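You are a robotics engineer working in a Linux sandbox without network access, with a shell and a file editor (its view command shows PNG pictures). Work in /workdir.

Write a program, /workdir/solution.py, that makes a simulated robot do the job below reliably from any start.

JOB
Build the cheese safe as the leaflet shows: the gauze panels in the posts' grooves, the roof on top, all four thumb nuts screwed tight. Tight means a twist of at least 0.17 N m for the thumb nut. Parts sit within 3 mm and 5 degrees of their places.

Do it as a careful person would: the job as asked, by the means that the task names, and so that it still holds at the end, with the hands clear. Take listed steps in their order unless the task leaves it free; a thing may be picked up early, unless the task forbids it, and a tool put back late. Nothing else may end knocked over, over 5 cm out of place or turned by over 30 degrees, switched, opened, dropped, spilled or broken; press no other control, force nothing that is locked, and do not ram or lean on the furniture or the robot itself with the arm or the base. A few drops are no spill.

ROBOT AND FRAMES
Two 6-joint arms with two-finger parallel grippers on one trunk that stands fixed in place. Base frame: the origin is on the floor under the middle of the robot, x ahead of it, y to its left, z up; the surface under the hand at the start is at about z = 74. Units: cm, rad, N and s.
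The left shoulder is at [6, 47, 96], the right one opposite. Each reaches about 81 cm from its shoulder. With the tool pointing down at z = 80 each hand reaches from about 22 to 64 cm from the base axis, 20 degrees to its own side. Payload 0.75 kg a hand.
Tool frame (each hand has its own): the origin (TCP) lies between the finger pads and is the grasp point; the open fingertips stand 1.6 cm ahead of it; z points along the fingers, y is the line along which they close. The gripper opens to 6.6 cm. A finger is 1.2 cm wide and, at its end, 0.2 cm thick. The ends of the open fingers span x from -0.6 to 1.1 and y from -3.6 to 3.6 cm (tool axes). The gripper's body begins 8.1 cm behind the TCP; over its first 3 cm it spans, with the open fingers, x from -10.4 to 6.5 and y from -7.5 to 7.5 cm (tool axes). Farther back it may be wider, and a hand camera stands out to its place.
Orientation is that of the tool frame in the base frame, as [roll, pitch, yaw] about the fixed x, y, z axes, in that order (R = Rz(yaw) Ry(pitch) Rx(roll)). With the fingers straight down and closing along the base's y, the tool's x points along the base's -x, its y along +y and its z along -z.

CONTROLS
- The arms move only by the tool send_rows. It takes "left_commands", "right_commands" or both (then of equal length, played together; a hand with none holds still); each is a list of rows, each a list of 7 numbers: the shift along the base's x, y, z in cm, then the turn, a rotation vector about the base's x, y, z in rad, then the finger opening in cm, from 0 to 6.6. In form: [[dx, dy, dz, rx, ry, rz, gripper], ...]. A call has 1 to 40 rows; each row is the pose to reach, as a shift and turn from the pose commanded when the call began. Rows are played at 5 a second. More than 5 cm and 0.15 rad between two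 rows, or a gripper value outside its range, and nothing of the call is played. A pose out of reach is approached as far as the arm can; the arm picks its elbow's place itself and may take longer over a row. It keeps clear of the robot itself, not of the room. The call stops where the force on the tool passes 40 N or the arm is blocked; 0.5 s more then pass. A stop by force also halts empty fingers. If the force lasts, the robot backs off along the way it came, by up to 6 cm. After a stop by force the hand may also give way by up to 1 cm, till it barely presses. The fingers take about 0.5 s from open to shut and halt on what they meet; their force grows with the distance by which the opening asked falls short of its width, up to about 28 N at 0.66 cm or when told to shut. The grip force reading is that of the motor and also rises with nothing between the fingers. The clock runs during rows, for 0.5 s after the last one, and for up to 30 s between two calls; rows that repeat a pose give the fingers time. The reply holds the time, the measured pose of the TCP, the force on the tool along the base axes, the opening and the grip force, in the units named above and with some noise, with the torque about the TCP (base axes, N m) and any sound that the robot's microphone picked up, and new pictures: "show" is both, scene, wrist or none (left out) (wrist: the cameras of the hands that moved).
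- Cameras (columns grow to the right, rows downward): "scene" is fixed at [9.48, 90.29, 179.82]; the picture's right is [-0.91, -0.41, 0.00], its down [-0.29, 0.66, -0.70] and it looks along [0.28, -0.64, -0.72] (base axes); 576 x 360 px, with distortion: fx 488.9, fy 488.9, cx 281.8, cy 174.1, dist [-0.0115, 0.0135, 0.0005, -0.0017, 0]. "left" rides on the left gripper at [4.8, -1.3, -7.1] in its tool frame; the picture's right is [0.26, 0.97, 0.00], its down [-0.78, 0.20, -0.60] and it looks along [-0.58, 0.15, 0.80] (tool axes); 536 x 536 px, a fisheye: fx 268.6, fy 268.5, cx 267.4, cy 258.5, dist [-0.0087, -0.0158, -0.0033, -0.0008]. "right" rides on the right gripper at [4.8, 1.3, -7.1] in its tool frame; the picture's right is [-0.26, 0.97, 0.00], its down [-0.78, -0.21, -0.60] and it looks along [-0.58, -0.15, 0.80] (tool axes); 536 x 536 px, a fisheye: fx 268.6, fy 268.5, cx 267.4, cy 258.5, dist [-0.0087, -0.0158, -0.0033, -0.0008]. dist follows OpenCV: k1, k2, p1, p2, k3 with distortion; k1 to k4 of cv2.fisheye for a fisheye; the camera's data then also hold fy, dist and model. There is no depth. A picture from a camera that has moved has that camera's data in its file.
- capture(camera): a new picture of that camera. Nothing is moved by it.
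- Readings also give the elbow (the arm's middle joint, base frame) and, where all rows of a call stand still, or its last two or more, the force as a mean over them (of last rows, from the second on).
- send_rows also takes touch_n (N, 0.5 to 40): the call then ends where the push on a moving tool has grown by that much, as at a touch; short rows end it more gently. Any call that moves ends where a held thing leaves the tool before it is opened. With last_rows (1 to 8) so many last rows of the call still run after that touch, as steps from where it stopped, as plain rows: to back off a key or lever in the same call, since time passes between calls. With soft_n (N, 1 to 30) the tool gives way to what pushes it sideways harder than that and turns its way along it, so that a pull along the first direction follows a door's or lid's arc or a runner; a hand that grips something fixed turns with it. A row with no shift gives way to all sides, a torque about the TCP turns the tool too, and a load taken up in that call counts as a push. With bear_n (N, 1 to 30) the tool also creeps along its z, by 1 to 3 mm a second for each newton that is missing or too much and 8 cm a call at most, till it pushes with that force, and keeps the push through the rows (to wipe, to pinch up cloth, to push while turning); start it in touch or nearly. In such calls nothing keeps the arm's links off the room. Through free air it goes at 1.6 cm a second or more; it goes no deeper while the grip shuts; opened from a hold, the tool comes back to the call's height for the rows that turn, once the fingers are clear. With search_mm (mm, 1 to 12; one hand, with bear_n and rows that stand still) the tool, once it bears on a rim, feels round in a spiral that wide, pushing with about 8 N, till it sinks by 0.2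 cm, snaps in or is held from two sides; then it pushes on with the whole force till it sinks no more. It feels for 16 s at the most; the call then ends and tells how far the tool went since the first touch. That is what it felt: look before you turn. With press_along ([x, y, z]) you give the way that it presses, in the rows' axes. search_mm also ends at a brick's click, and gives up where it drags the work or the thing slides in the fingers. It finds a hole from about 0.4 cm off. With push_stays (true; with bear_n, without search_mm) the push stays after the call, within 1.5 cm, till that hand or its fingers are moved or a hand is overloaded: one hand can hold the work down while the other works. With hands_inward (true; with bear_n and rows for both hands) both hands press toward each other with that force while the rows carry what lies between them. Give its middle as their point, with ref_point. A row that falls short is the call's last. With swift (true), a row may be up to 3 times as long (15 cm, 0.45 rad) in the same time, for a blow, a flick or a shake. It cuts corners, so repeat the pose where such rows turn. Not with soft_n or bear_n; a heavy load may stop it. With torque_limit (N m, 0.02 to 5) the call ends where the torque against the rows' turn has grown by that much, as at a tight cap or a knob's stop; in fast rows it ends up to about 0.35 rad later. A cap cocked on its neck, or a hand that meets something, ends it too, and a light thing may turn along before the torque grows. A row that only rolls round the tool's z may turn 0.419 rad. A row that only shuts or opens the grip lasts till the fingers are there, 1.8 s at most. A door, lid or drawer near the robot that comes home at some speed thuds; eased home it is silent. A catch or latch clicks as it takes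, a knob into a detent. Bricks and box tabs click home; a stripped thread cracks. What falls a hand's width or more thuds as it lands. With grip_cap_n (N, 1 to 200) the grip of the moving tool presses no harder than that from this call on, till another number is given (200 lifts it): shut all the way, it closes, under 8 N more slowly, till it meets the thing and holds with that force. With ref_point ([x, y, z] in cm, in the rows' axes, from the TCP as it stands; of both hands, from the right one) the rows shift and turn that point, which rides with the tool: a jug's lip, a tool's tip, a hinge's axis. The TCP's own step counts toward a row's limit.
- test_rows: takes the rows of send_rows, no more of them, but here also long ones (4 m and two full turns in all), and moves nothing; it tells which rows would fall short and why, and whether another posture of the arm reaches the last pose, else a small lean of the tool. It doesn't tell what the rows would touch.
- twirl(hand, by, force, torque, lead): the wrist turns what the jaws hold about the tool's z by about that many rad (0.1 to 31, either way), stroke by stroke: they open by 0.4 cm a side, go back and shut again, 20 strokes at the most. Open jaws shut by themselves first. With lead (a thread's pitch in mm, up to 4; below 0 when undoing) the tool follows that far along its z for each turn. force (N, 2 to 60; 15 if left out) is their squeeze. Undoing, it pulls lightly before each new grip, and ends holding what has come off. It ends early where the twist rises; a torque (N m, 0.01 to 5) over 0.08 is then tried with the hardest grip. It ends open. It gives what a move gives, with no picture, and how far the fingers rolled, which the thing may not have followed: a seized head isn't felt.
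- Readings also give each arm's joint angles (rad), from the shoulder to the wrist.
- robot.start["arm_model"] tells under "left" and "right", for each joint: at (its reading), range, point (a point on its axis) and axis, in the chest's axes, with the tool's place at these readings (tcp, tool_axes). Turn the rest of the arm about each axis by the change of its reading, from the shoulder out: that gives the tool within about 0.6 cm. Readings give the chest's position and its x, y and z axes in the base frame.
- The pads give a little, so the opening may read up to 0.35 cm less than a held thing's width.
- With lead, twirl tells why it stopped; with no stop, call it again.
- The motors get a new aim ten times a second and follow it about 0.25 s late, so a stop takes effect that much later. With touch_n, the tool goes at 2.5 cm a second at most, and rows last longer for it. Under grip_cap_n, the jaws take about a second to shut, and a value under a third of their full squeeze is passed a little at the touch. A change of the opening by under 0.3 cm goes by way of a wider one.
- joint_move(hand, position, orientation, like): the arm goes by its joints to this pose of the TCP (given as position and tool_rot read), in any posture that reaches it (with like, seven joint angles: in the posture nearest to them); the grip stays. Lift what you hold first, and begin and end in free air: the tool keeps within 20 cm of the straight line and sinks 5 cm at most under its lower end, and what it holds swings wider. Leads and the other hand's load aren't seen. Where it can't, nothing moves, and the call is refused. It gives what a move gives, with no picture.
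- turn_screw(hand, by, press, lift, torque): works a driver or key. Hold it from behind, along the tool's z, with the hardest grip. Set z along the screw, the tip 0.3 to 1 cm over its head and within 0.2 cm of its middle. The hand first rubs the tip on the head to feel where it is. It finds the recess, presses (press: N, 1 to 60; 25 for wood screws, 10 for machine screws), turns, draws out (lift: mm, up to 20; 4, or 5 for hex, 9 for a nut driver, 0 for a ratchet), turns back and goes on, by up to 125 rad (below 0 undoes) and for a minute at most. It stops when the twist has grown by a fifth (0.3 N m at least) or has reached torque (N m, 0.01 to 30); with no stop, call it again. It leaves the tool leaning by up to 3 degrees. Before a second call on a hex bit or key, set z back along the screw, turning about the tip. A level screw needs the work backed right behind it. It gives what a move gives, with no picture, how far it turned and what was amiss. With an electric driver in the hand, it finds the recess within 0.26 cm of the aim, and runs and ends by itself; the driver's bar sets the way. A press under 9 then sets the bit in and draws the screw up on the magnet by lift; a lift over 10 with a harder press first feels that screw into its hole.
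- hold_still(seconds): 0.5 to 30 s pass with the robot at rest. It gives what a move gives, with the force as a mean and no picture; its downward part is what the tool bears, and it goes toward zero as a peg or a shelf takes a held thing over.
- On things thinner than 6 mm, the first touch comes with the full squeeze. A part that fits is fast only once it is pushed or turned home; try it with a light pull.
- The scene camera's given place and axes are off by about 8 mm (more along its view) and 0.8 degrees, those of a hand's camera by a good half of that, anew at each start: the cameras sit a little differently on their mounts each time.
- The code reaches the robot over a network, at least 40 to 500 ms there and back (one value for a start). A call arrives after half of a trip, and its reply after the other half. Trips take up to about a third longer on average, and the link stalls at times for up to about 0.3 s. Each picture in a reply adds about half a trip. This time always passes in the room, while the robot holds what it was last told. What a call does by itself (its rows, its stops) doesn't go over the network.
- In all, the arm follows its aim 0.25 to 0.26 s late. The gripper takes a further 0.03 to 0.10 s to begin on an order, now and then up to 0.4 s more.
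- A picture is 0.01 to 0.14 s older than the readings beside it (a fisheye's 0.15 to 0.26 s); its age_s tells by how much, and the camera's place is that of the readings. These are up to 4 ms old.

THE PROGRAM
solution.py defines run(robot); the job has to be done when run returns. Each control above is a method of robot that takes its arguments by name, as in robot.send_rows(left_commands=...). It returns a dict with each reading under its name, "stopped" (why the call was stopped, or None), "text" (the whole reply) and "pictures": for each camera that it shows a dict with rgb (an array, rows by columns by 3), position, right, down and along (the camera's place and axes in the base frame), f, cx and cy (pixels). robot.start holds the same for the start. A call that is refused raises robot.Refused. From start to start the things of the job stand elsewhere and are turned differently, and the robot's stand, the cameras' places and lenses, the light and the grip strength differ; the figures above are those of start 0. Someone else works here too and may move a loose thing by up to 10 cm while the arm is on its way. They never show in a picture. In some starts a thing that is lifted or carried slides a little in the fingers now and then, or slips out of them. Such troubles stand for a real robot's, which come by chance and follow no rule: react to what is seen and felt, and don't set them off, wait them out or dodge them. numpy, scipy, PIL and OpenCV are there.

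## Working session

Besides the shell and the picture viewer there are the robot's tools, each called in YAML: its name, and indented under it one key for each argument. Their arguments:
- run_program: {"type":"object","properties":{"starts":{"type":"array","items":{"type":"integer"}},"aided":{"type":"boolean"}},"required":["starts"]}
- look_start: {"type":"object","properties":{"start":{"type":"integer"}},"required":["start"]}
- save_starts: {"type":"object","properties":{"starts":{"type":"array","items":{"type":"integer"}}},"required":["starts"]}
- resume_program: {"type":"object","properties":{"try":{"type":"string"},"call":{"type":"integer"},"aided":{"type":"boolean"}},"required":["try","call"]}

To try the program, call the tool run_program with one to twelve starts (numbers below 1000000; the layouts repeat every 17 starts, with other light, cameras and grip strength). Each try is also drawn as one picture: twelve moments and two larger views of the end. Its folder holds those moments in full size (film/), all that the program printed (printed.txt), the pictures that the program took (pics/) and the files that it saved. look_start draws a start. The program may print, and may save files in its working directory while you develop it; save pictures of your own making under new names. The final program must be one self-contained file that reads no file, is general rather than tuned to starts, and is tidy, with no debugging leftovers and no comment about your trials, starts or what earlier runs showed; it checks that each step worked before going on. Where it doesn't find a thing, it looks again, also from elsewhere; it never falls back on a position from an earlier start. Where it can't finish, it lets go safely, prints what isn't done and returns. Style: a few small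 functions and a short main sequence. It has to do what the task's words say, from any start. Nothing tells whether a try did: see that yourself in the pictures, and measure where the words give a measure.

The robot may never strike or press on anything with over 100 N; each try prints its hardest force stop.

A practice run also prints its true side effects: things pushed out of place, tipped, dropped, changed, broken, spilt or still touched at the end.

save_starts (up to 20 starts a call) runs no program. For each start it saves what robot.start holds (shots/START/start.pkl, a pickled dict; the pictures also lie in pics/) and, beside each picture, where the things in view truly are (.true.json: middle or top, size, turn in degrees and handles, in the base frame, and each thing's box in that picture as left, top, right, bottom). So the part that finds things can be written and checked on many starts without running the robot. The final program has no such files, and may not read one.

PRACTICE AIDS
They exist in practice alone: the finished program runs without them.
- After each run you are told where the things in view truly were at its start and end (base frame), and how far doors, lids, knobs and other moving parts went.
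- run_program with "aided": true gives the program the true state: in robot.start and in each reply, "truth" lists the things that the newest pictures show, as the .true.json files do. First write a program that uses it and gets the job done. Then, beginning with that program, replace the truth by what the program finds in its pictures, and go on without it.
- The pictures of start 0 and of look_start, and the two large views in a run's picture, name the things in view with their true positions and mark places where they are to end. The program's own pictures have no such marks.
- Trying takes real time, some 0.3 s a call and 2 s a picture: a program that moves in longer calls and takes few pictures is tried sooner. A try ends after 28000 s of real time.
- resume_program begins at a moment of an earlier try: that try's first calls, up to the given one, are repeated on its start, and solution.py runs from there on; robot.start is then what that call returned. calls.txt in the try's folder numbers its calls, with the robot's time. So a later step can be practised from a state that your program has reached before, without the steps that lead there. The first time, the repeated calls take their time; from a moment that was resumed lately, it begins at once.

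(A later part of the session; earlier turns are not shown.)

```bash
cd /workdir; cat dev/job.py; cat dev/dry.py dry.sh
```

```text
# ---------------------------------------------------------------- choosing grips

def obstacles(bench, place, *but):
    """Points on the edges of the things round a place."""
    eye = place + (0, 0, 100)
    points = np.concatenate([np.r_[b.outline(eye, 0.02)[0], apply(b.T, b.points)] for b in bench.things(*but)])
    return points[np.linalg.norm(points - place, axis=1) < 24]


def clearance(T, opening, points):
    """About how near the hand at T comes to the points."""
    x, y, z = apply(inv(T), points).T
    body = np.max([np.abs(x + 1.95) - 8.45, np.abs(y) - 7.5, z + 8.1], 0)
    camera = np.max([np.abs(x - 5) - 2, np.abs(y) - 3.5, z + 5.8], 0)
    fingers = np.max([np.abs(x - 0.2) - 1.1 + 0.3 * z, np.abs(y) - opening / 2 - 0.9 + 0.45 * z, z - 1.6], 0)
    return np.min([body, camera, fingers + 0.5], initial=9)


def effort(arm, T, lift, opening, points):
    """The cost of working at T and of lifting straight up from there; over 100 where it cannot be done."""
    cost = arm.strain(T)
    if cost < 100:
        room = clearance(T, opening, points)
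        cost += arm.strain(raised(T, lift)) + 20 * (1 + T[2, 2]) + 100 * (room < 0.3) + 10 * max(0, 1.5 - room)
    return cost


def ways_to_hold(bench, part, T, depth):
    """For each arm and grip, the least effort of handling the part at T, and the turn of the part that gives it."""
    points = obstacles(bench, T[:3, 3], part)
    turns = [pose(R=rot_z(2 * PI * k / part.turns)) for k in range(part.turns)]
    costs = np.array([[[effort(arm, T @ turn @ grip, depth + 1, part.opening, points) for turn in turns]
                       for grip in part.grips] for arm in bench.arms])
    return costs.min(2), np.array(turns)[costs.argmin(2)]


def route(bench, part, goals, stages=(), upright=False):
    """The cheapest way to a goal, with a new grip at a stage where needed: its cost, and the first leg's
    arm, grip on the part, seat, and grip on the seat."""
    def ways(seat):
        return ways_to_hold(bench, part, seat.T, seat.depth)

    here, turn = ways_to_hold(bench, part, part.T, part.seat.depth)
    legs = [(seat, *ways(seat)) for seat in goals]
    for _, costs, _ in legs if upright else ():
        costs[:, 1:] += 100
    if min((here + costs).min() for _, costs, _ in legs) > 25:
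        last = np.min([costs for _, costs, _ in legs], 0)
        legs += [(seat, costs + 15 + (costs + last).min(), turns) for seat in stages for costs, turns in [ways(seat)]]
    seat, costs, turns = min(legs, key=lambda leg: (here + leg[1]).min())
    a, g = np.unravel_index((here + costs).argmin(), here.shape)
    return (here + costs).min(), bench.arms[a], turn[a, g] @ part.grips[g], seat, turns[a, g] @ inv(turn[a, g])


# ---------------------------------------------------------------- picking and putting

def approach(bench, arm, body, grip, opening):
    """Hover over a grip and look. True if the body shows there; else it is looked for and False returned."""
    before = body.T
    bench.travel(arm, arm.column(body.T @ grip, (body.T @ grip)[2, 3] + 5)[-1], opening=opening, look=True)
    if body.root in bench.look(arm, body)[1]:
        return np.linalg.norm((body.T @ grip - before @ grip)[:3, 3]) < 2.0
    bench.travel(arm, arm.column(body.T @ grip, bench.top() + 14)[-1], look=True)
    if body.root not in bench.look(arm, body)[1]:
        body.root.found = False
        bench.survey()
    if not body.root.found:
        raise Failure('the %s is lost' % body.root.name)
    return False


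def pick(bench, arm, part, grip):
    """Grip a part. False if it is not in the fingers then."""
    if not approach(bench, arm, part, grip, part.opening):
        return False
    arm.move(*arm.line(part.T @ grip), speed=0.5)
    arm.grip(0)
    note('say', 'pick', part.name, arm.hand, untwist(inv(part.T @ grip) @ arm.tool.T), arm.gap)  # DEV
    part.root.doubt(NUDGED)
    if abs(arm.gap - part.width) > 0.25:
        arm.grip(part.opening)
        return False
    shift = untwist(inv(arm.tool.T) @ part.T @ grip) * (1, 0, 1, 0, 1, 0)
    part.put(arm.tool.T @ twist(shift) @ inv(grip), arm.tool, sigmas(0.15, 0.1, 0.02, 0.03))
    arm.held = part
    lift = part.seat.depth + 1
    arm.move(*arm.line(raised(arm.tool.T, lift)), speed=0.4)
    return True


def lower(bench, arm, seat, turn, push):
    """Line the held part up over its seat, feel whether it enters, and push it that far past home."""
    part = arm.held

    def goal(height):
        return raised(seat.T, height) @ turn @ inv(part.state)

    def miss():
        return untwist(inv(seat.T @ turn) @ part.T)

    for _ in range(6):
        bench.travel(arm, arm.nearest(goal(seat.depth + 1.6), REACH - 0.5), look=True) if miss()[2] > seat.depth + 4 or np.hypot(*miss()[:2]) > 2 \
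            else arm.move(*arm.line(raised(arm.tool.T, seat.depth + 1.6 - miss()[2])), speed=0.3, look=True)
        part.doubt(sigmas(0.05, 0.05, 0.008, 0.008))
        bench.look(arm, seat.parent)
        note('say', 'over', part.name, miss(), 'in hand', untwist(part.state), arm.gap)  # DEV
        if abs(arm.gap - part.width) > 0.25:
            return False
        probe = max(seat.depth - 0.9, -push)
        arm.move(goal(seat.depth + 0.7), goal(probe), speed=0.15, free=False)
        note('say', 'probe', miss(), arm.reply[arm.hand + '_contact_force'])  # DEV
        if miss()[2] < max(probe, 0) + 0.4:
            if probe > -push:
                arm.move(*arm.line(goal(-push)), speed=0.35, free=False)
            note('say', 'down', miss(), arm.reply[arm.hand + '_contact_force'])  # DEV
            if miss()[2] < 0.3:
                return True
        if seat.parent:
            seat.parent.root.doubt(NUDGED)
    raise Failure('the %s does not go into its place' % part.name)


def release(bench, arm, seat, turn):
    """Let go of the held part in its seat, rise and look at it."""
    part, arm.held = arm.held, None
    arm.grip(part.opening)
    part.put(seat.T @ turn, seat.parent, SEATED if seat.depth else sigmas(0.2, 0.02, 0.001, 0))
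    part.seat = seat
    part.root.doubt(NUDGED)
    arm.move(*arm.column(arm.tool.T, arm.tool.T[2, 3] + 6), speed=0.6, look=True)
    bench.look(arm, part)
    note('say', 'placed', untwist(inv(seat.T @ turn) @ part.T), part.score, part.count)  # DEV


def bring(bench, part, goals, stages=(), upright=False, finish=release):
    """Move a part to one of the goals, and finish there."""
    for _ in range(7):
        cost, arm, grip, seat, turn = route(bench, part, goals, stages, upright)
        note('say', 'route', part.name, cost, arm.hand, 'lean', np.degrees(np.arccos(-grip[2, 2])), seat.T[:3, 3], seat in goals)  # DEV
        if cost > 100:
            raise Failure('the %s cannot be reached' % part.name)
        if pick(bench, arm, part, grip):
            if not lower(bench, arm, seat, turn, 0.35 if seat.depth else 0.15):
                raise Failure('the %s slipped out' % part.name)
            if seat in goals:
                return finish(bench, arm, seat, turn)
            release(bench, arm, seat, turn)
    raise Failure('the %s could not be moved' % part.name)


# ---------------------------------------------------------------- sliding the base to where the arms can build on it

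WALL_OPENING = 2.5


def flat(T):
    return complex(*T[:2, 3])


def cells(places):
    """The map's cells at places given as x + iy."""
    return tuple(np.clip(np.round((part - GRID[0, 0, k]) / CELL).astype(int), 0, GRID.shape[k] - 1)
                 for k, part in enumerate((places.real, places.imag)))


def room_round(bodies):
    """For each cell, about how far it is from the bodies."""
    points = np.dstack([GRID, np.full(GRID.shape[:2], TABLE_Z + 0.4)])
    return np.min([b.gap(points) for b in bodies], 0)


def front_edge(bench):
    """Where the table begins, but never close to the robot's stand."""
    x, band = GRID[:, 0, 0], bench.bare[:, np.abs(GRID[0, :, 1] - 5) < 35]
    beyond = (x < 40) & (8 * (band > 0).sum(1) < (band < 0).sum(1))
    return np.max(x[beyond] + CELL, initial=21)


def overreach(hand, place, z, along=0, lean=0.0):
    """The cost of the stretch for work at a place, with the tool leaning either way along a line."""
    radius = np.min([abs(place + s * along * HAND * np.sin(lean) - complex(*shoulder(hand)[:2])) for s in (-1, 1)], 0)
    stretch = np.hypot(radius, z + HAND * np.cos(lean) - shoulder(hand)[2])
    return np.maximum(stretch - 55, 0) ** 2 + 30 * np.maximum(stretch - 58, 0) ** 2


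def from_base(points, place, turn):
    """How far points lie from the base if it stands at that place and turn."""
    p = (points - place) / turn
    return np.hypot(np.maximum(abs(p.real) - 10.7, 0), np.maximum(abs(p.imag) - 8.7, 0))


def choose_site(bench):
    """The best pose for the base that it can be slid to, what is gained by that, and the nuts that are in the way."""
    start, yaw = flat(bench.base.T), heading(bench.base.T)
    x, y, angle = np.reshape(np.meshgrid(np.arange(-24, 9), np.arange(-15, 25), np.radians(np.arange(-90, 91, 10))), (3, -1, 1))
    place, turn = start + x + 1j * y, np.exp(1j * (yaw + angle))
    corners = CORNERS @ (1, 1j)
    sides = np.roll(corners, -1) - corners
    studs = np.min([overreach(hand, place + turn * corners, 90.5) for hand in SIDE], 0)
    panels = overreach('left', place + turn * (corners + sides / 2), 96.5, turn * sides / abs(sides), 0.2)
    roof = np.min([overreach('right', place, 91.5, turn, lean) + 25 * lean for lean in (0.35, 0.52, 0.7)], 0)
    inside = (place + turn * corners).real.min(1) - front_edge(bench)
    cost = (studs + panels).sum(1) + roof[:, 0] + np.maximum(3.5 - inside, 0) ** 2 / 2 + 30 * np.maximum(0.5 - inside, 0) ** 2
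    cost += 0.05 * np.hypot(x, y)[:, 0] + abs(angle[:, 0])
    rim = (corners[:, None] + sides[:, None] * np.arange(8) / 8).ravel()
    rim = rim.real * 10.7 / 8.5 + 1j * rim.imag * 8.7 / 6.5
    room, outer = room_round(bench.large[1:]), (start + np.exp(1j * yaw) * rim).real.max()
    nuts = [nut for nut in bench.nuts if nut.found]
    in_way = np.zeros((len(place), len(nuts)), bool)
    for share in (0.3, 0.5, 0.7, 0.85, 1):
        at, by = start + share * (place - start), np.exp(1j * (yaw + share ** 2 * angle))
        least = room[cells(at + by * rim)].min(1)
        cost += 4 * np.maximum(1 + share - least, 0) ** 2 + 150 * (least < 0.1) + np.maximum((at + by * rim).real.max(1) - outer, 0) ** 2
        in_way |= from_base(np.array([flat(nut.T) for nut in nuts]), at, by) < (2 if share < 1 else 4.5)
    best = (cost + 6 * in_way.sum(1)).argmin()
    stay = (abs(x) + abs(y) + abs(angle)).argmin()
    note('say', 'site', place[best], np.degrees(yaw + angle[best]), cost[best], cost[stay], 'edge', front_edge(bench), studs[best], panels[best])  # DEV
    site = pose((place[best, 0].real, place[best, 0].imag, bench.base.T[2, 3]), rot_z(yaw + angle[best, 0]))
    return site, cost[stay] - cost[best], [nut for nut, near in zip(nuts, in_way[best]) if near]


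def free_spots(bench, near, site, count=10):
    """Seats on bare table, clear of the things and of the base's site, nearest first."""
    places = GRID @ (1, 1j)
    free = cv2.erode((bench.bare > 0).astype(np.uint8), np.ones((13, 13))) & (room_round(bench.large) > 5) & (room_round(bench.nuts) > 5)
    free &= from_base(places, flat(site), np.exp(1j * heading(site))) > 11
    spots = sorted(places[::10, ::10][free[::10, ::10] > 0], key=lambda p: abs(p - flat(near.T)))
    return [Seat(None, pose((p.real, p.imag, TABLE_Z))) for p in spots[:count]]


def on_way(start, end, share):
    """A pose on the base's way: it moves off first and turns later."""
    return pose(start[:3, 3] + share * (end - start)[:3, 3], rot_z(heading(start) + share ** 2 * heading(end @ inv(start))))


def wall_grip(bench, site):
    """The arm and the grip on the thin wall beside a socket that get the base farthest on its way, and how far."""
    shares, options = np.linspace(0, 1, 5), []
    stops, points = [on_way(bench.base.T, site, share) for share in shares], obstacles(bench, bench.base.T[:3, 3], bench.base)
    for corner, out in ((corner, np.sign(corner) * axis) for corner in CORNERS for axis in np.eye(2)):
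        for grip in grips(0, np.degrees(np.arctan2(out[1], out[0])) + np.array([-90, 90]), (0, 10), back=0.26, up=0.77):
            grip = pose(np.r_[corner + 1.52 * out, 0]) @ grip
            for arm in bench.arms:
                costs = np.maximum.accumulate([effort(arm, T @ grip, 1.5, WALL_OPENING, points) for T in stops])[1:]
                costs += 100 * np.cumsum(np.abs(np.diff([arm.angles(T @ grip)[5] for T in stops])) > 2)
                options += [(cost + 80 * (1 - share), arm, grip, T) for cost, share, T in zip(costs, shares[1:], stops[1:])]
    cost, arm, grip, end = min(options, key=lambda option: option[0])
    note('say', 'slide', cost, np.linalg.norm(end - site), arm.hand, grip[:3, 3])  # DEV
    if cost > 100:
        raise Failure('the base cannot be reached')
    return arm, grip, end


def slide(bench, site):
    """Pinch the base at a socket and slide it toward the site."""
    base = bench.base
    arm, grip, end = wall_grip(bench, site)
    if not approach(bench, arm, base, grip, WALL_OPENING):
        return
    arm.move(*arm.line(raised(base.T @ grip, 1.5)), base.T @ grip, speed=0.3, free=False)
    note('say', 'in', untwist(inv(base.T @ grip) @ arm.tool.T))  # DEV
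    if (arm.tool.T - base.T @ grip)[2, 3] < 0.35:
        arm.grip(0)
        goal = raised(arm.tool.T, 0.15)
        for _ in range(3):
            start, hold = base.T, inv(base.T) @ arm.tool.T
            poses = [on_way(start, end, share) @ inv(start) @ goal for share in np.linspace(0.1, 1, 10)]
            if np.linalg.norm(untwist(inv(start) @ end) * (1, 1, 0, 0, 0, 10)) < 0.7 or arm.strain(poses[-1]) > 100:
                break
            goal = poses[-1]
            arm.move(*poses, speed=0.5, free=False, look=True)
            T = arm.tool.T @ inv(hold)
            base.put(pose(np.r_[T[:2, 3], start[2, 3]], rot_z(heading(T))), None, ASTRAY)
            bench.look(arm, base)
            note('say', 'slid', untwist(inv(end) @ T), untwist(inv(end) @ base.T), arm.gap, arm.reply[arm.hand + '_contact_force'])  # DEV
        arm.ease()
        arm.grip(WALL_OPENING)
        base.doubt(ASTRAY)
    arm.move(*arm.line(raised(arm.tool.T, 1.5)), *arm.column(raised(arm.tool.T, 1.5), bench.top() + 8), speed=0.6, look=True)
    bench.look(arm, base)


def place_base(bench):
    if len(bench.vacant(bench.sockets)) < 4:
        return
    for _ in range(8):
        site, gain, in_way = choose_site(bench)
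        if in_way:
            bring(bench, in_way[0], free_spots(bench, in_way[0], site))
        elif gain > 4:
            slide(bench, site)
        else:
            return
    raise Failure('the base could not be brought within reach')


# ---------------------------------------------------------------- the leaflet's steps

def set_posts(bench):
    for socket in bench.vacant(bench.sockets):
        stages = [Seat(bench.base, s.state @ pose(R=rot_z(k * PI / 2)), s.depth)
                  for s in bench.vacant(bench.sockets) if s is not socket for k in range(4)]
        post = min((p for p in bench.posts if p.seat not in bench.sockets), key=lambda p: route(bench, p, [socket], stages[-4:])[0])
        bring(bench, post, [socket], stages)
        note('state', bench)  # DEV


def set_panels(bench):
    for groove in bench.vacant(bench.grooves):
        long = abs(groove.state[1, 3]) > 1
        bring(bench, next(p for p in bench.panels if p.seat not in bench.grooves and (p.points.max(0)[0] > 7) == long), [groove])
        note('state', bench)  # DEV


def set_roof(bench):
    if bench.vacant([bench.crown]):
        bring(bench, bench.roof, [bench.crown])


def tighten(bench, arm, seat, turn):
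    for _ in range(4):
        z = arm.tool.T[2, 3]
        arm.read(arm.robot.twirl(hand=arm.hand, by=31, force=15, torque=0.22, lead=1))
        note('say', 'twirl', arm.tool.T[2, 3] - z, arm.gap, extra(arm.reply))  # DEV
        if arm.reply['stopped'] or arm.reply['fingers rolled'] < 25:
            break
    arm.aim = arm.neutral()
    release(bench, arm, seat, raised(turn, ROOF_THICKNESS - STUD_HEIGHT))


def set_nuts(bench):
    stages = [Seat(bench.roof, pose((x, y, ROOF_THICKNESS))) for x in (-3.5, 3.5) for y in (-5.5, 5.5)]
    for stud in bench.vacant(bench.studs):
        nut = min((n for n in bench.nuts if n.seat not in bench.studs), key=lambda n: abs(flat(n.T) - flat(stud.T)))
        bring(bench, nut, [stud], stages, upright=True, finish=tighten)
        note('state', bench)  # DEV


def main(robot):
    bench = Bench(robot)
    try:
        if not note('resume', bench):  # DEV
            bench.survey()
        if any(not body.found for body in bench.large):
            raise Failure('not found: ' + ', '.join(body.name for body in bench.missing()))
        for step in (place_base, set_posts, set_panels, set_roof, set_nuts):
            step(bench)
            note('state', bench)  # DEV
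    except Failure as failure:
        print('Not done:', failure)
    for arm in bench.arms:
        bench.park(arm)
# kinematic dry run of the job from the stored surveys: no pictures, perfect moves; reports near-collisions
exec(open('/workdir/dev/util.py').read())
src=open('/workdir/dev/devhead.py').read(); exec(src[src.index('def all_seats'):]); exec(src[src.index('def fmt'):src.index('def say')])
VERB='-v' in sys.argv
def extra(r): return ''
class Fake:
    def __init__(s,start): s.start=start; s.r=dict(start,pictures=None); s.t=0; s.calls=0; s.worst=(9,''); s.nv=0
    def put(s,h,T):
        s.r=dict(s.r); s.r[h+'_position']=T[:3,3]; s.r[h+'_tool_rot']=Rotation.from_matrix(T[:3,:3]).as_euler('xyz')
    def send_rows(s,**kw):
        for h in SIDE:
            rows=kw.get(h+'_commands')
            if not rows: continue
            A=bench.arms[h=='right']; T0=read_tool(s.r,h); rows=np.array(rows); assert len(rows)<=40
            pts=obstacles(bench,T0[:3,3],A.held) if 0 else np.concatenate([np.r_[b.outline(np.array([40,0,170.]),.015)[0]] for b in bench.things(A.held)])
            for r in rows:
                T=pose(T0[:3,3]+r[:3],Rotation.from_rotvec(r[3:6]).as_matrix()@T0[:3,:3]); Tt=fk(h,ik(h,T)+A.joints.state)@A.tool.state
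                x,y,z=apply(inv(Tt),pts).T
                c=min(np.max([np.abs(x+1.95)-8.45,np.abs(y)-7.5,z+8.1],0).min(),np.max([np.abs(x-5)-2,np.abs(y)-3.5,z+5.8],0).min())
                if c<s.worst[0]: s.worst=(round(c,1),'hand %s c%d %s'%(h,s.calls,A.held and A.held.name))
                if A.held and len(rows)>12 and kw.get('show'):
                    P=apply(Tt@A.held.state@inv(A.held.T),A.held.outline(np.array([40,0,170.]),.01)[0])
                    c=min(b.gap(P).min() for b in bench.things(A.held))
                    if c<min(s.worst[0],.15) and np.linalg.norm(r[:3])>1.5: s.worst=(round(c,1),'load %s c%d'%(A.held.name,s.calls))
            s.put(h,T); s.r[h+'_finger_gap']=rows[-1,6] or s.width; s.t+=len(rows)*.2+.7; s.calls+=1
        return s.r
    def twirl(s,**kw): return dict(s.r,**{'fingers rolled':3})
def note(kind,*a):
    if kind=='say':
        if a[0]=='route': rb.width=dict(post=2.3,panel=.5,roof=1.8,nut=2.25)[a[1]]; line.append('%s%s%.0f%s:%.0f'%(a[1][:2],a[3][0].upper(),a[5],'' if a[-1] else '*',a[2]))
        if a[0]=='slide': rb.width=1.36; line.append('slide%s%.2f:%.0f'%(a[3][0].upper(),a[2],a[1]))
        if a[0]=='site': line.append('(%.0f,%.0f,%.0f c%.0f e%.0f)'%(a[1][0].real,a[1][0].imag,a[2][0],a[3],a[6]))
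        if VERB: print(rb.calls,*map(fmt,a))
    if kind=='resume':
        global bench; bench=a[0]; load_state(bench,pickle.load(open(f'/workdir/dev/survey/{L}.pkl','rb')),False)
        for A in bench.arms: rb.put(A.hand,fk(A.hand,A.joints.q))
        for A in bench.arms: A.read(rb.r); A.aim=A.neutral()
        return True
Arm.play=lambda s,q:np.zeros((2,6))
def nolook(s,arm,wanted=None): rb.nv+=1; return None,s.things()
Bench.look=nolook
for L in [int(a) for a in sys.argv[1:] if a!='-v']:
    rb=Fake(pickle.load(open(f'/workdir/shots/{L}/start.pkl','rb'))); line=[]; t0=time.time(); main(rb)
    print(L,' '.join(line),'| t%.0f c%d v%d'%(rb.t,rb.calls,rb.nv),rb.worst,'%.0fs'%(time.time()-t0),flush=True)
cd /workdir; (python3 dev/dry.py 0 1 2 3 4 5 6 7 > /tmp/a.txt 2>&1 & python3 dev/dry.py 8 9 10 11 12 13 14 15 16 > /tmp/b.txt 2>&1; wait); cat /tmp/a.txt /tmp/b.txt | sed 's/np.float64//' | cut -c1-600
```

```bash
cd /workdir; ls runs; ls runs/017*; cat runs/017*/trace.txt | cut -c1-260
```

```text
002_start0
003_start1
003_start2
004_start3
005_start19
006_start19
007_start9
008_start9
009_start9
010_start9
011_start7
012_start34
012_start35
012_start36
012_start37
012_start38
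012_start39
012_start40
012_start41
012_start42
013_start43
013_start44
013_start45
013_start46
013_start47
013_start48
013_start49
013_start50
014_start52
015_start52
016_start52
017_start52
calls.txt
film
film.png
log.pkl
pics
printed.txt
solution.py
state017.pkl
state028.pkl
state037.pkl
state046.pkl
state057.pkl
state066.pkl
state075.pkl
state084.pkl
state093.pkl
trace.txt
v002.jpg
v003.jpg
v004.jpg
v006.jpg
v007.jpg
v008.jpg
v009.jpg
v012.jpg
v013.jpg
v014.jpg
v017.jpg
v019.jpg
v024.jpg
v028.jpg
v029.jpg
v033.jpg
v037.jpg
v038.jpg
v042.jpg
v046.jpg
v047.jpg
v051.jpg
v053.jpg
v057.jpg
v058.jpg
v062.jpg
v066.jpg
v067.jpg
v071.jpg
v075.jpg
v076.jpg
v080.jpg
v084.jpg
v085.jpg
v089.jpg
v093.jpg
v095.jpg
v099.jpg
v101.jpg
v103.jpg
v105.jpg
v107.jpg
v109.jpg
c2 t6   view l fing 0.95 
c2 t6   search base 0.82 [1.   0.95]
c2 t6   search post holder 0.70 [0.56 0.44]
c2 t6   view l fing 0.95 (base:1.00/243) LOST() LOST() (post holder:0.60/98 post:0.32/72 post:0.46/71 post:0.45/55 post:0.59/58) (nut:0.92/37) LOST() LOST() LOST()
c3 t11   view l fing 0.96 (base:0.70/30) (post holder:0.90/107 post:0.63/60 post:0.56/66 post:0.61/96 post:0.83/95)
c3 t11   view l fing 0.96 (base:0.70/30) LOST() LOST() (post holder:0.90/107 post:0.63/60 post:0.56/66 post:0.61/96 post:0.83/95) (nut:0.92/37) LOST(nut:0.04/28) LOST() LOST()
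c4 t18   view l fing 0.87 (base:0.98/223) (post holder:0.77/98 post:0.28/83 post:0.42/78 post:0.21/19 post:0.59/73)
c4 t18   search panel holder 0.52 [0.68 0.4 ]
c4 t18   view l fing 0.87 (base:0.98/223) (panel holder:0.80/128 panel:0.34/130 panel:0.31/154 panel:0.48/111 panel:0.27/66) LOST() (post holder:0.77/98 post:0.28/83 post:0.42/78 post:0.21/19 post:0.59/73) (nut:0.92/37) (nut:0.79/28) LOST(nut:0.39/33) LOST()
c6 t28   view r fing 0.86 (base:0.87/269) (nut:0.92/36)
c6 t28   search roof 0.94 [0.99 0.94]
c6 t28   view r fing 0.86 (base:0.87/269) (panel holder:1.00/41 panel:0.53/19) (roof:0.99/205) () (nut:0.92/37) (nut:0.92/36) (nut:0.61/36) (nut:0.92/38)
c7 t32   view r fing 0.98 LOST() (roof:0.99/100) LOST() (nut:0.94/36)
c7 t32   view r fing 0.98 () () (roof:0.99/100) () (nut:0.92/37) () (nut:0.94/36) (nut:0.92/38)
c8 t39   view r fing 0.92 (roof:0.99/206) (nut:0.79/33)
c8 t39   view r fing 0.92 (base:0.99/199) (panel holder:0.72/69 panel:0.51/47 panel:0.44/57 panel:0.48/52 panel:0.54/65) (roof:0.99/206) (post holder:0.95/43 post:0.26/31 post:0.35/20 post:0.33/24 post:0.62/42) (nut:0.92/37) () (nut:0.94/36) (nut:0.79/33)
c8 t39 site [32.44+6.51j] [72.16] 9.79 562.77 edge 21.00 [0. 0. 0. 0.] [0.04 0.   0.   0.05]
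c8 t39 slide 0.16 0.00 right [-8.24 -8.02  0.77]
c9 t45   view r fing 1.00 (base:0.97/354) (roof:0.64/109) (nut:0.67/52)
c10 t48 in [0.02 0.06 0.10|3 6 -3]
c12 t53   view r fing 0.68 (base:0.66/249) LOST() LOST() (nut:0.53/59)
c12 t53 slid [-0.08 -0.81 -0.15|-5 10 -29] [0.60 -1.68 -0.00|-0 -0 -134] 1.46 [-10.5, -19.6, 3.3]
c13 t56   view r fing 0.58 (base:0.70/284) (post holder:0.86/22 post:1.00/6) LOST() (nut:0.61/31)
c13 t56 slid [0.14 -0.23 0.05|0 -4 -14] [0.68 -0.97 -0.00|0 -0 -98] 1.57 [-7.4, -16.1, 1.5]
c14 t59   view r fing 0.59 (base:0.71/295) (post holder:0.81/16 post:0.00/1 post:0.00/1 post:0.00/1) LOST() (nut:0.73/22)
c14 t59 slid [0.12 -0.02 0.10|9 -2 -8] [0.34 -0.18 -0.01|0 -0 -27] 1.63 [-9.7, -17.4, 1.6]
c17 t66   view r fing 0.81 (base:0.84/269) (post holder:0.67/91 post:0.46/50 post:0.41/37 post:0.33/33 post:0.58/60) (roof:0.86/59) (nut:0.74/39)
c17 t66 site [32.66+6.68j] [70.5] 9.23 9.23 edge 21.00 [0. 0. 0. 0.] [0.15 0.   0.   0.  ]
c17 t66 STATE 17
c17 t66 route post 4.76 left lean 24.00 [35.95 -3.5  75.98] True
c19 t76   view l fing 0.94 LOST() (post holder:0.99/135 post:0.40/50 post:0.69/65 post:0.79/94 post:0.72/207) (panel holder:0.77/163 panel:0.55/44 panel:0.67/100 panel:0.69/52 panel:0.83/106)
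c21 t81 pick post left [-0.09 -0.02 0.14|-0 -0 -0] 2.28
c24 t92   view l fing 0.95 (base:1.00/161) LOST() (post:0.73/286) (roof:0.42/33) (nut:0.85/41)
c24 t92 over post [-0.09 -0.03 2.75|-6 -10 -9] in hand [3.88 0.08 7.70|3061 9 -663] 2.28
c25 t96 probe [0.06 -0.04 0.33|-4 -1 -1] [-1.2, 0.9, 3.6]
c26 t98 down [-0.17 -0.15 0.01|-6 10 1] [7.0, -7.8, 10.0]
c28 t101   view l fing 0.91 (base:0.98/141 post:0.73/202) LOST() (roof:0.87/169) (nut:0.61/41)
c28 t101 placed [-0.01 -0.05 -0.00|-3 -3 6] 0.73 202
c28 t101 STATE 28
c28 t101 route post 0.81 left lean 0.00 [41.73 12.61 75.98] True
c29 t110   view l fing 1.00 LOST() (post holder:1.00/77 post:0.64/205 post:0.52/103 post:0.55/53) (panel holder:0.96/112 panel:0.00/1 panel:0.63/49 panel:0.88/48 panel:0.90/103)
c31 t114 pick post left [-0.03 0.01 0.02|-2 -0 -5] 2.33
c33 t122   view l fing 1.00 (base:0.97/192 post:0.61/59) (post holder:0.96/128 post:0.79/24 post:0.70/53) (panel holder:0.81/107 panel:0.62/39) (post:0.60/304)
c33 t122 over post [0.12 0.18 2.87|12 -2 -10] in hand [0.32 -0.04 8.61|-3135 -3 2] 2.33
c34 t126 probe [-0.14 -0.00 0.37|1 8 3] [0.3, -0.2, 4.3]
c35 t127 down [-0.15 0.05 0.01|3 8 4] [6.2, -5.6, 12.5]
c37 t131   view l fing 0.99 (base:0.98/191 post:0.50/208 post:0.62/74) (post holder:0.96/133 post:0.68/66 post:0.60/55) (panel holder:0.98/108 panel:0.58/65)
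c37 t131 placed [-0.03 0.05 0.01|3 5 -2] 0.50 208
c37 t131 STATE 37
c37 t131 route post 0.88 left lean 0.00 [23.83  0.91 75.98] True
c38 t136   view l fing 0.96 (base:0.87/54 post:0.70/37 post:0.57/7) (post holder:0.98/123 post:0.45/110 post:0.60/151) (panel holder:1.00/83 panel:0.78/9 panel:0.67/75)
c40 t140 pick post left [-0.11 -0.01 -0.08|-4 -6 -2] 2.34
c42 t148   view l fing 0.98 (base:0.73/267 post:0.67/123) (panel holder:0.99/76 panel:0.62/13 panel:0.68/22 panel:0.83/53) (post:0.50/253) LOST()
c42 t148 over post [0.04 -0.02 2.93|4 -5 -1] in hand [0.42 0.01 8.68|-1 -3137 -1] 2.34
c43 t152 probe [-0.00 0.06 0.32|1 5 -1] [2.3, -3.3, 4.2]
c44 t153 down [-0.01 0.02 -0.06|-2 3 -2] [2.4, -3.8, 11.9]
c46 t157   view l fing 1.00 (base:0.79/292 post:0.38/150 post:0.72/113) (panel holder:0.98/82 panel:0.60/30 panel:0.77/35 panel:0.81/77) LOST()
c46 t157 placed [-0.01 0.01 -0.01|-3 -2 2] 0.38 150
c46 t157 STATE 46
c46 t157 route post 0.29 left lean 0.00 [29.61 16.89 75.98] True
c47 t162   view l fing 1.00 LOST() (post holder:0.74/225 post:0.31/169) (panel holder:0.95/83 panel:0.58/19)
c49 t166 pick post left [-0.01 -0.15 0.12|2 5 -4] 2.32
c51 t173   view l fing 0.95 (base:0.69/224 post:0.59/120 post:0.49/39) LOST() (panel holder:0.98/126 panel:0.52/21 panel:0.88/98 panel:0.74/157 panel:0.85/68) (post:0.56/264)
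c51 t173 over post [0.17 -0.23 3.15|-13 4 -15] in hand [0.38 0.08 8.47|2223 -2203 6] 2.32
c52 t176 probe [-0.03 0.84 1.18|22 -6 6] [3.6, -3.7, 19.3]
c53 t178   view l fing 0.96 (base:0.71/230 post:0.60/112 post:0.43/30) LOST() (panel holder:0.99/115 panel:0.20/5 panel:0.51/87 panel:0.74/149 panel:0.85/80) (post:0.60/267)
c53 t178 over post [-0.02 0.32 2.88|-45 14 14] in hand [0.80 0.21 8.31|2175 -2173 -44] 2.32
c54 t182 probe [-0.12 0.15 0.57|7 -1 5] [2.0, -0.8, 4.8]
c55 t184 down [-0.07 0.17 0.02|9 1 3] [2.1, -1.8, 13.2]
c57 t188   view l fing 0.98 (base:0.75/268 post:0.67/120 post:0.41/162 post:0.59/46) LOST() (panel holder:0.98/129 panel:0.59/17 panel:0.49/100 panel:0.80/161 panel:0.86/104)
c57 t188 placed [-0.04 0.01 0.01|-1 -2 1] 0.41 162
c57 t188 STATE 57
c57 t188 STATE 57
c57 t188 route panel 1.54 left lean 10.00 [30.02 -1.29 75.98] True
c58 t193   view l fing 0.57 (base:0.64/100 post:0.62/58) (post holder:1.00/31) (panel holder:0.97/109 panel:0.60/268 panel:0.56/194 panel:0.69/144 panel:0.78/122)
c60 t198 pick panel left [0.02 0.04 0.06|-3 -2 -4] 0.50
c62 t205   view l fing 0.91 (base:0.99/207 post:0.59/61 post:0.52/85 post:0.62/45 post:0.65/40) (post holder:0.97/106) (panel holder:0.94/36 panel:0.50/4 panel:0.73/49) (panel:0.61/309) (roof:1.00/103)
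c62 t205 over panel [-0.00 -0.12 11.13|8 3 -3] in hand [1.48 0.01 8.96|1 -2966 4] 0.50
c63 t208 probe [0.06 0.16 8.74|-1 -4 4] [-0.5, 4.4, 1.9]
c64 t211 down [0.12 -0.08 -0.03|-5 -9 -1] [4.0, -9.0, 10.7]
c66 t214   view l fing 1.00 (base:0.99/255 post:0.47/32 post:0.38/50 post:0.62/82 post:0.83/168 panel:0.76/194) (post holder:1.00/94) (panel holder:0.97/33 panel:0.62/24) (roof:0.99/69)
c66 t214 placed [0.01 -0.04 0.00|-0 1 -0] 0.76 194
c66 t214 STATE 66
c66 t214 route panel 1.65 left lean 10.00 [38.97  4.53 75.97] True
c67 t220   view l fing 0.89 (base:0.68/111 post:0.53/101 post:0.60/63 panel:0.53/57) (post holder:0.99/69) (panel holder:0.98/98 panel:0.51/299 panel:0.58/163 panel:0.64/157)
c69 t224 pick panel left [-0.10 0.09 -0.07|1 -7 1] 0.48
c71 t230   view l fing 0.79 (base:0.98/135 post:0.34/91 post:0.40/5 post:0.82/49 post:0.50/24 panel:0.74/66) LOST() LOST() (panel:0.65/293) LOST()
c71 t230 over panel [0.22 -0.01 12.25|16 -6 5] in hand [1.58 0.03 9.15|-1 -2961 4] 0.48
c72 t234 probe [-0.10 -0.02 7.99|-15 1 2] [2.4, -3.9, 4.9]
c73 t237 down [0.17 0.24 -0.27|-6 -7 -2] [9.0, -6.7, 17.0]
c75 t241   view l fing 0.64 (base:0.98/213 post:0.23/123 post:0.00/1 post:0.76/157 panel:0.67/12 panel:0.85/249) LOST() LOST() (roof:0.97/76)
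c75 t241 placed [0.01 -0.02 -0.00|1 -1 2] 0.85 249
c75 t241 STATE 75
c75 t241 route panel 0.71 left lean 0.00 [35.76 14.74 75.98] True
c76 t246   view l fing 0.95 (base:0.69/107 post:0.48/108 post:0.62/26 post:0.60/43 panel:0.66/87 panel:0.43/21) (post holder:0.99/126) (panel holder:0.99/106 panel:0.51/272 panel:0.72/170)
c78 t250 pick panel left [-0.05 0.07 -0.02|2 -0 -2] 0.48
c80 t257   view l fing 0.85 (base:0.99/141 post:0.45/22 post:0.59/82 post:0.31/39 post:0.59/37 panel:0.85/140 panel:0.67/51) (post holder:0.95/93) (panel holder:0.99/130 panel:0.62/177) (panel:0.73/287)
c80 t257 over panel [-0.13 -0.15 11.38|1 11 -5] in hand [0.04 0.03 9.18|3 -3133 7] 0.48
c81 t260 probe [0.17 0.20 9.25|1 -12 6] [1.6, -2.3, 7.6]
c82 t264 down [-0.22 -0.27 -0.10|-8 -1 1] [-1.6, 0.5, 10.5]
c84 t267   view l fing 0.68 (base:0.98/170 post:0.60/161 post:0.56/130 post:0.38/16 panel:0.85/68 panel:0.88/8 panel:0.19/267) (post holder:0.94/63) (panel holder:1.00/104 panel:0.62/191)
c84 t267 placed [-0.00 -0.00 -0.00|0 0 -7] 0.19 267
c84 t267 STATE 84
c84 t267 route panel 0.86 left lean 0.00 [27.21  9.22 75.98] True
c85 t273   view l fing 0.89 (base:0.51/41 post:0.00/16 post:0.26/66 panel:0.50/40 panel:0.55/75 panel:0.12/138) (post holder:0.99/145) (panel holder:0.99/124 panel:0.50/303)
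c87 t277 pick panel left [0.12 -0.07 -0.07|2 -1 -2] 0.49
c89 t283   view l fing 0.84 (base:0.97/106 post:0.54/126 post:0.41/69 post:0.50/2 panel:1.00/1 panel:0.76/138 panel:0.24/125) LOST() LOST() (panel:0.65/291)
c89 t283 over panel [0.32 0.01 11.41|4 -14 3] in hand [-0.21 0.03 9.24|1 3134 1] 0.49
c90 t287 probe [0.09 -0.02 9.02|1 -0 -6] [0.2, -2.4, 5.3]
c91 t290 down [-0.01 0.16 -0.10|-0 1 2] [1.2, -3.3, 11.7]
c93 t293   view l fing 0.64 (base:0.99/149 post:0.62/99 post:0.47/182 post:0.80/138 panel:0.88/75 panel:0.97/142 panel:0.19/215 panel:0.62/348) LOST() LOST()
c93 t293 placed [-0.01 0.04 0.00|-1 -0 -3] 0.62 348
c93 t293 STATE 93
c93 t293 STATE 93
c93 t293 route roof 3.30 right lean 20.00 [33.28  6.8  85.77] True
c95 t305   view r fing 0.95 (base:0.74/107 post:0.42/45 post:0.20/15 post:0.63/63 panel:0.70/64 panel:0.41/61 panel:0.09/11 panel:0.88/16) (roof:0.99/132)
c97 t309 pick roof right [0.01 0.01 -0.05|6 -1 1] 1.77
c99 t315   view r fing 1.00 LOST() LOST() LOST() (roof:0.54/74)
c99 t315 over roof [0.30 -0.04 2.60|9 -12 -7] in hand [0.94 0.01 2.74|-3093 -5 539] 1.77
c100 t319 probe [-0.52 0.04 1.98|0 22 -2] [6.1, 14.7, 13.8]
c101 t321   view r fing 0.96 LOST() LOST() LOST() (roof:0.52/75)
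c101 t321 over roof [-0.55 0.11 3.07|-6 11 -9] in hand [0.94 0.02 2.72|3092 9 -551] 1.77
c102 t324 probe [-0.46 0.13 1.95|5 27 3] [7.8, 14.3, 14.6]
c103 t326   view r fing 1.00 LOST() LOST() LOST() (roof:0.53/74)
c103 t326 over roof [-0.54 0.19 3.01|11 20 -3] in hand [0.94 0.03 2.71|-3090 -10 559] 1.77
c104 t330 probe [-0.11 -0.04 1.51|-3 13 5] [0.8, 3.3, 5.1]
c105 t332   view r fing 0.96 LOST() LOST() LOST() (roof:0.59/82)
c105 t332 over roof [-0.18 -0.01 3.13|-3 88 8] in hand [0.85 0.10 2.75|-3109 -5 442] 1.77
c106 t337 probe [-0.32 0.04 1.94|-0 27 4] [7.5, 13.4, 12.6]
c107 t339   view r fing 1.00 LOST() LOST() LOST() (roof:0.61/83)
c107 t339 over roof [-0.22 0.01 3.20|3 18 5] in hand [0.86 0.08 2.73|-3101 -8 456] 1.77
c108 t342 probe [-0.14 -0.14 1.49|1 15 1] [2.8, 5.2, 5.8]
c109 t345   view r fing 1.00 LOST() LOST() LOST() (roof:0.72/83)
c109 t345 over roof [-0.44 -0.09 3.43|-9 94 -0] in hand [0.69 0.05 2.77|3123 11 -339] 1.77
c110 t349 probe [-0.29 0.21 1.97|6 27 1] [2.8, 4.0, 11.7]
```

```bash
cd /workdir; cat dev/t17.py; cat runs/017*/printed.txt; sed -n 1,12p runs/017*/calls.txt | cut -c1-200
```

```text
exec(open('/workdir/dev/util.py').read())
from scipy.optimize import least_squares
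C=logged(sys.argv[1]); h=sys.argv[2]
A=read_tool(C[0]['reply'],h); data=[]; prev=ik(h,A)
for i,c in enumerate(C):
    r=c['reply']; q=ik(h,read_tool(r,h)); rows=c['kw'].get(h+'_commands')
    if rows and i>0:
        rows=np.array(rows); P=[pose(A[:3,3]+x[:3],Rotation.from_rotvec(x[3:6]).as_matrix()@A[:3,:3]) for x in rows]
        Q=np.array([ik(h,T) for T in [A]+P]); A=P[-1]; d=np.diff(Q,axis=0); last=[]
        for j in range(6):
            k=np.flatnonzero(abs(d[:,j])>2e-4); t=0
            if len(k):
                s=np.sign(d[k[-1],j])
                for m in k[::-1]:
                    if np.sign(d[m,j])!=s: break
                    t+=d[m,j]
            last.append(t)
        w=np.hypot(*(read_tool(r,h)[:3,3]-HAND*read_tool(r,h)[:3,2]-shoulder(h))[:2])
        data.append((i+1,A,q,np.array(last),w,len(rows),q-prev))
    prev=q
def leads(x): return np.array([ik(h,pose(A[:3,3]+x[:3],A[:3,:3]@twist(np.r_[0,0,0,x[3:6]])[:3,:3]))-q for _,A,q,*_ in data])
way=np.array([np.sign(d[3])*(abs(d[3])>.008) for d in data]); W=np.array([d[4] for d in data])
use=np.array([d[5]>5 for d in data])[:,None]*(way!=0)
def model(x):
    m=way*x[6:12]; m[:,1]+=x[12]*W/50+way[:,1]*x[14]*W/50; m[:,2]+=x[13]; return m
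f=least_squares(lambda x:(1e3*(leads(x)-model(x))*use).ravel(),np.zeros(15),loss='soft_l1',f_scale=2); x=f.x; print(x[:3],x[3:]*1e3)
R=1e3*(leads(x)-model(x)); Ld=1e3*leads(x)
for d,r,l,u in zip(data,R,Ld,use): print('%3d n%2d r%2.0f'%(d[0],d[5],d[4]),' '.join('%4.0f'%v for v in l),' res',' '.join('%4.0f'%v if k else '   .' for v,k in zip(r,u)),' last',' '.join('%5.0f'%v for v in 1e3*d[3]))
print('rms',[round(np.sqrt((R[use[:,j],j]**2).mean()),1) for j in range(6)])
Not done: the roof does not go into its place
calls 111 clock 354 real 569 in calls 530
1 3.7 s send_rows
2 6.0 s send_rows
3 11.2 s send_rows
4 17.5 s send_rows
5 24.0 s send_rows
6 27.5 s send_rows
7 32.3 s send_rows
8 38.9 s send_rows
9 45.1 s send_rows
10 48.3 s send_rows
11 49.6 s send_rows
12 52.8 s send_rows
```

```bash
cd /workdir; for r in '017*' '007*' '011*' '008*'; do for h in left right; do echo $r $h; python3 dev/t17.py "$r" $h 2>&1 | sed -n '1p;$p'; done; done; sed -n 1,41p dev/exp9h.py | head -5; ls runs/009*
```

```text
017* left
[-0.025  0.021  0.792] [ 10.593 -17.142   1.153   1.745   4.168   6.258   1.767   3.728   3.223 -26.988  -3.989  16.568]
rms [np.float64(2.2), np.float64(3.6), np.float64(4.0), np.float64(3.0), np.float64(4.0), np.float64(3.4)]
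017* right
[-0.065  0.016  0.322] [ -1.441 -21.818   4.622   2.225  -3.164   7.032   0.117   2.583   4.016 -28.526  -9.088  27.85 ]
rms [np.float64(4.6), np.float64(4.2), np.float64(6.3), np.float64(2.4), np.float64(3.7), np.float64(13.9)]
007* left
[0.055 0.007 0.531] [  6.121 -13.651  -1.133   1.837   3.699   7.605   1.951   4.382   2.131 -24.874  -5.63   16.024]
rms [np.float64(1.9), np.float64(5.3), np.float64(5.4), np.float64(2.3), np.float64(6.0), np.float64(3.6)]
007* right
Traceback (most recent call last):
ValueError: operands could not be broadcast together with shapes (0,) (6,) 
011* left
[0.077 0.141 0.805] [  3.654 -16.44   -7.989   3.331  30.812   5.971   4.331   3.077   0.243 -27.01   -4.275 -12.874]
rms [np.float64(5.8), np.float64(9.4), np.float64(5.5), np.float64(7.3), np.float64(4.4), np.float64(8.3)]
011* right
Traceback (most recent call last):
ValueError: operands could not be broadcast together with shapes (0,) (6,) 
008* left
[ 0.099 -0.054  0.457] [  7.773 -14.947  -0.507   1.847   5.166   7.125   0.591   3.252   0.361 -22.774  -7.184  14.262]
rms [np.float64(3.3), np.float64(13.2), np.float64(11.0), np.float64(28.0), np.float64(15.0), np.float64(32.4)]
008* right
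Traceback (most recent call last):
ValueError: operands could not be broadcast together with shapes (0,) (6,) 
import json
truth0=json.load(open('/workdir/shots/7/pics/000_scene.true.json'))['things']
def main(robot):
    B=Belief(); L=Arm(robot,B,'left'); R=Arm(robot,B,'right')
    tr={t['name']:t for t in truth0}
calls.txt
film
film.png
log.pkl
pics
printed.txt
solution.py
state010.pkl
state022.pkl
state029.pkl
v000.jpg
v001.jpg
v002.jpg
v003.jpg
v004.jpg
v005.jpg
v006.jpg
v007.jpg
v008.jpg
v009.jpg
v010.jpg
v011.jpg
```

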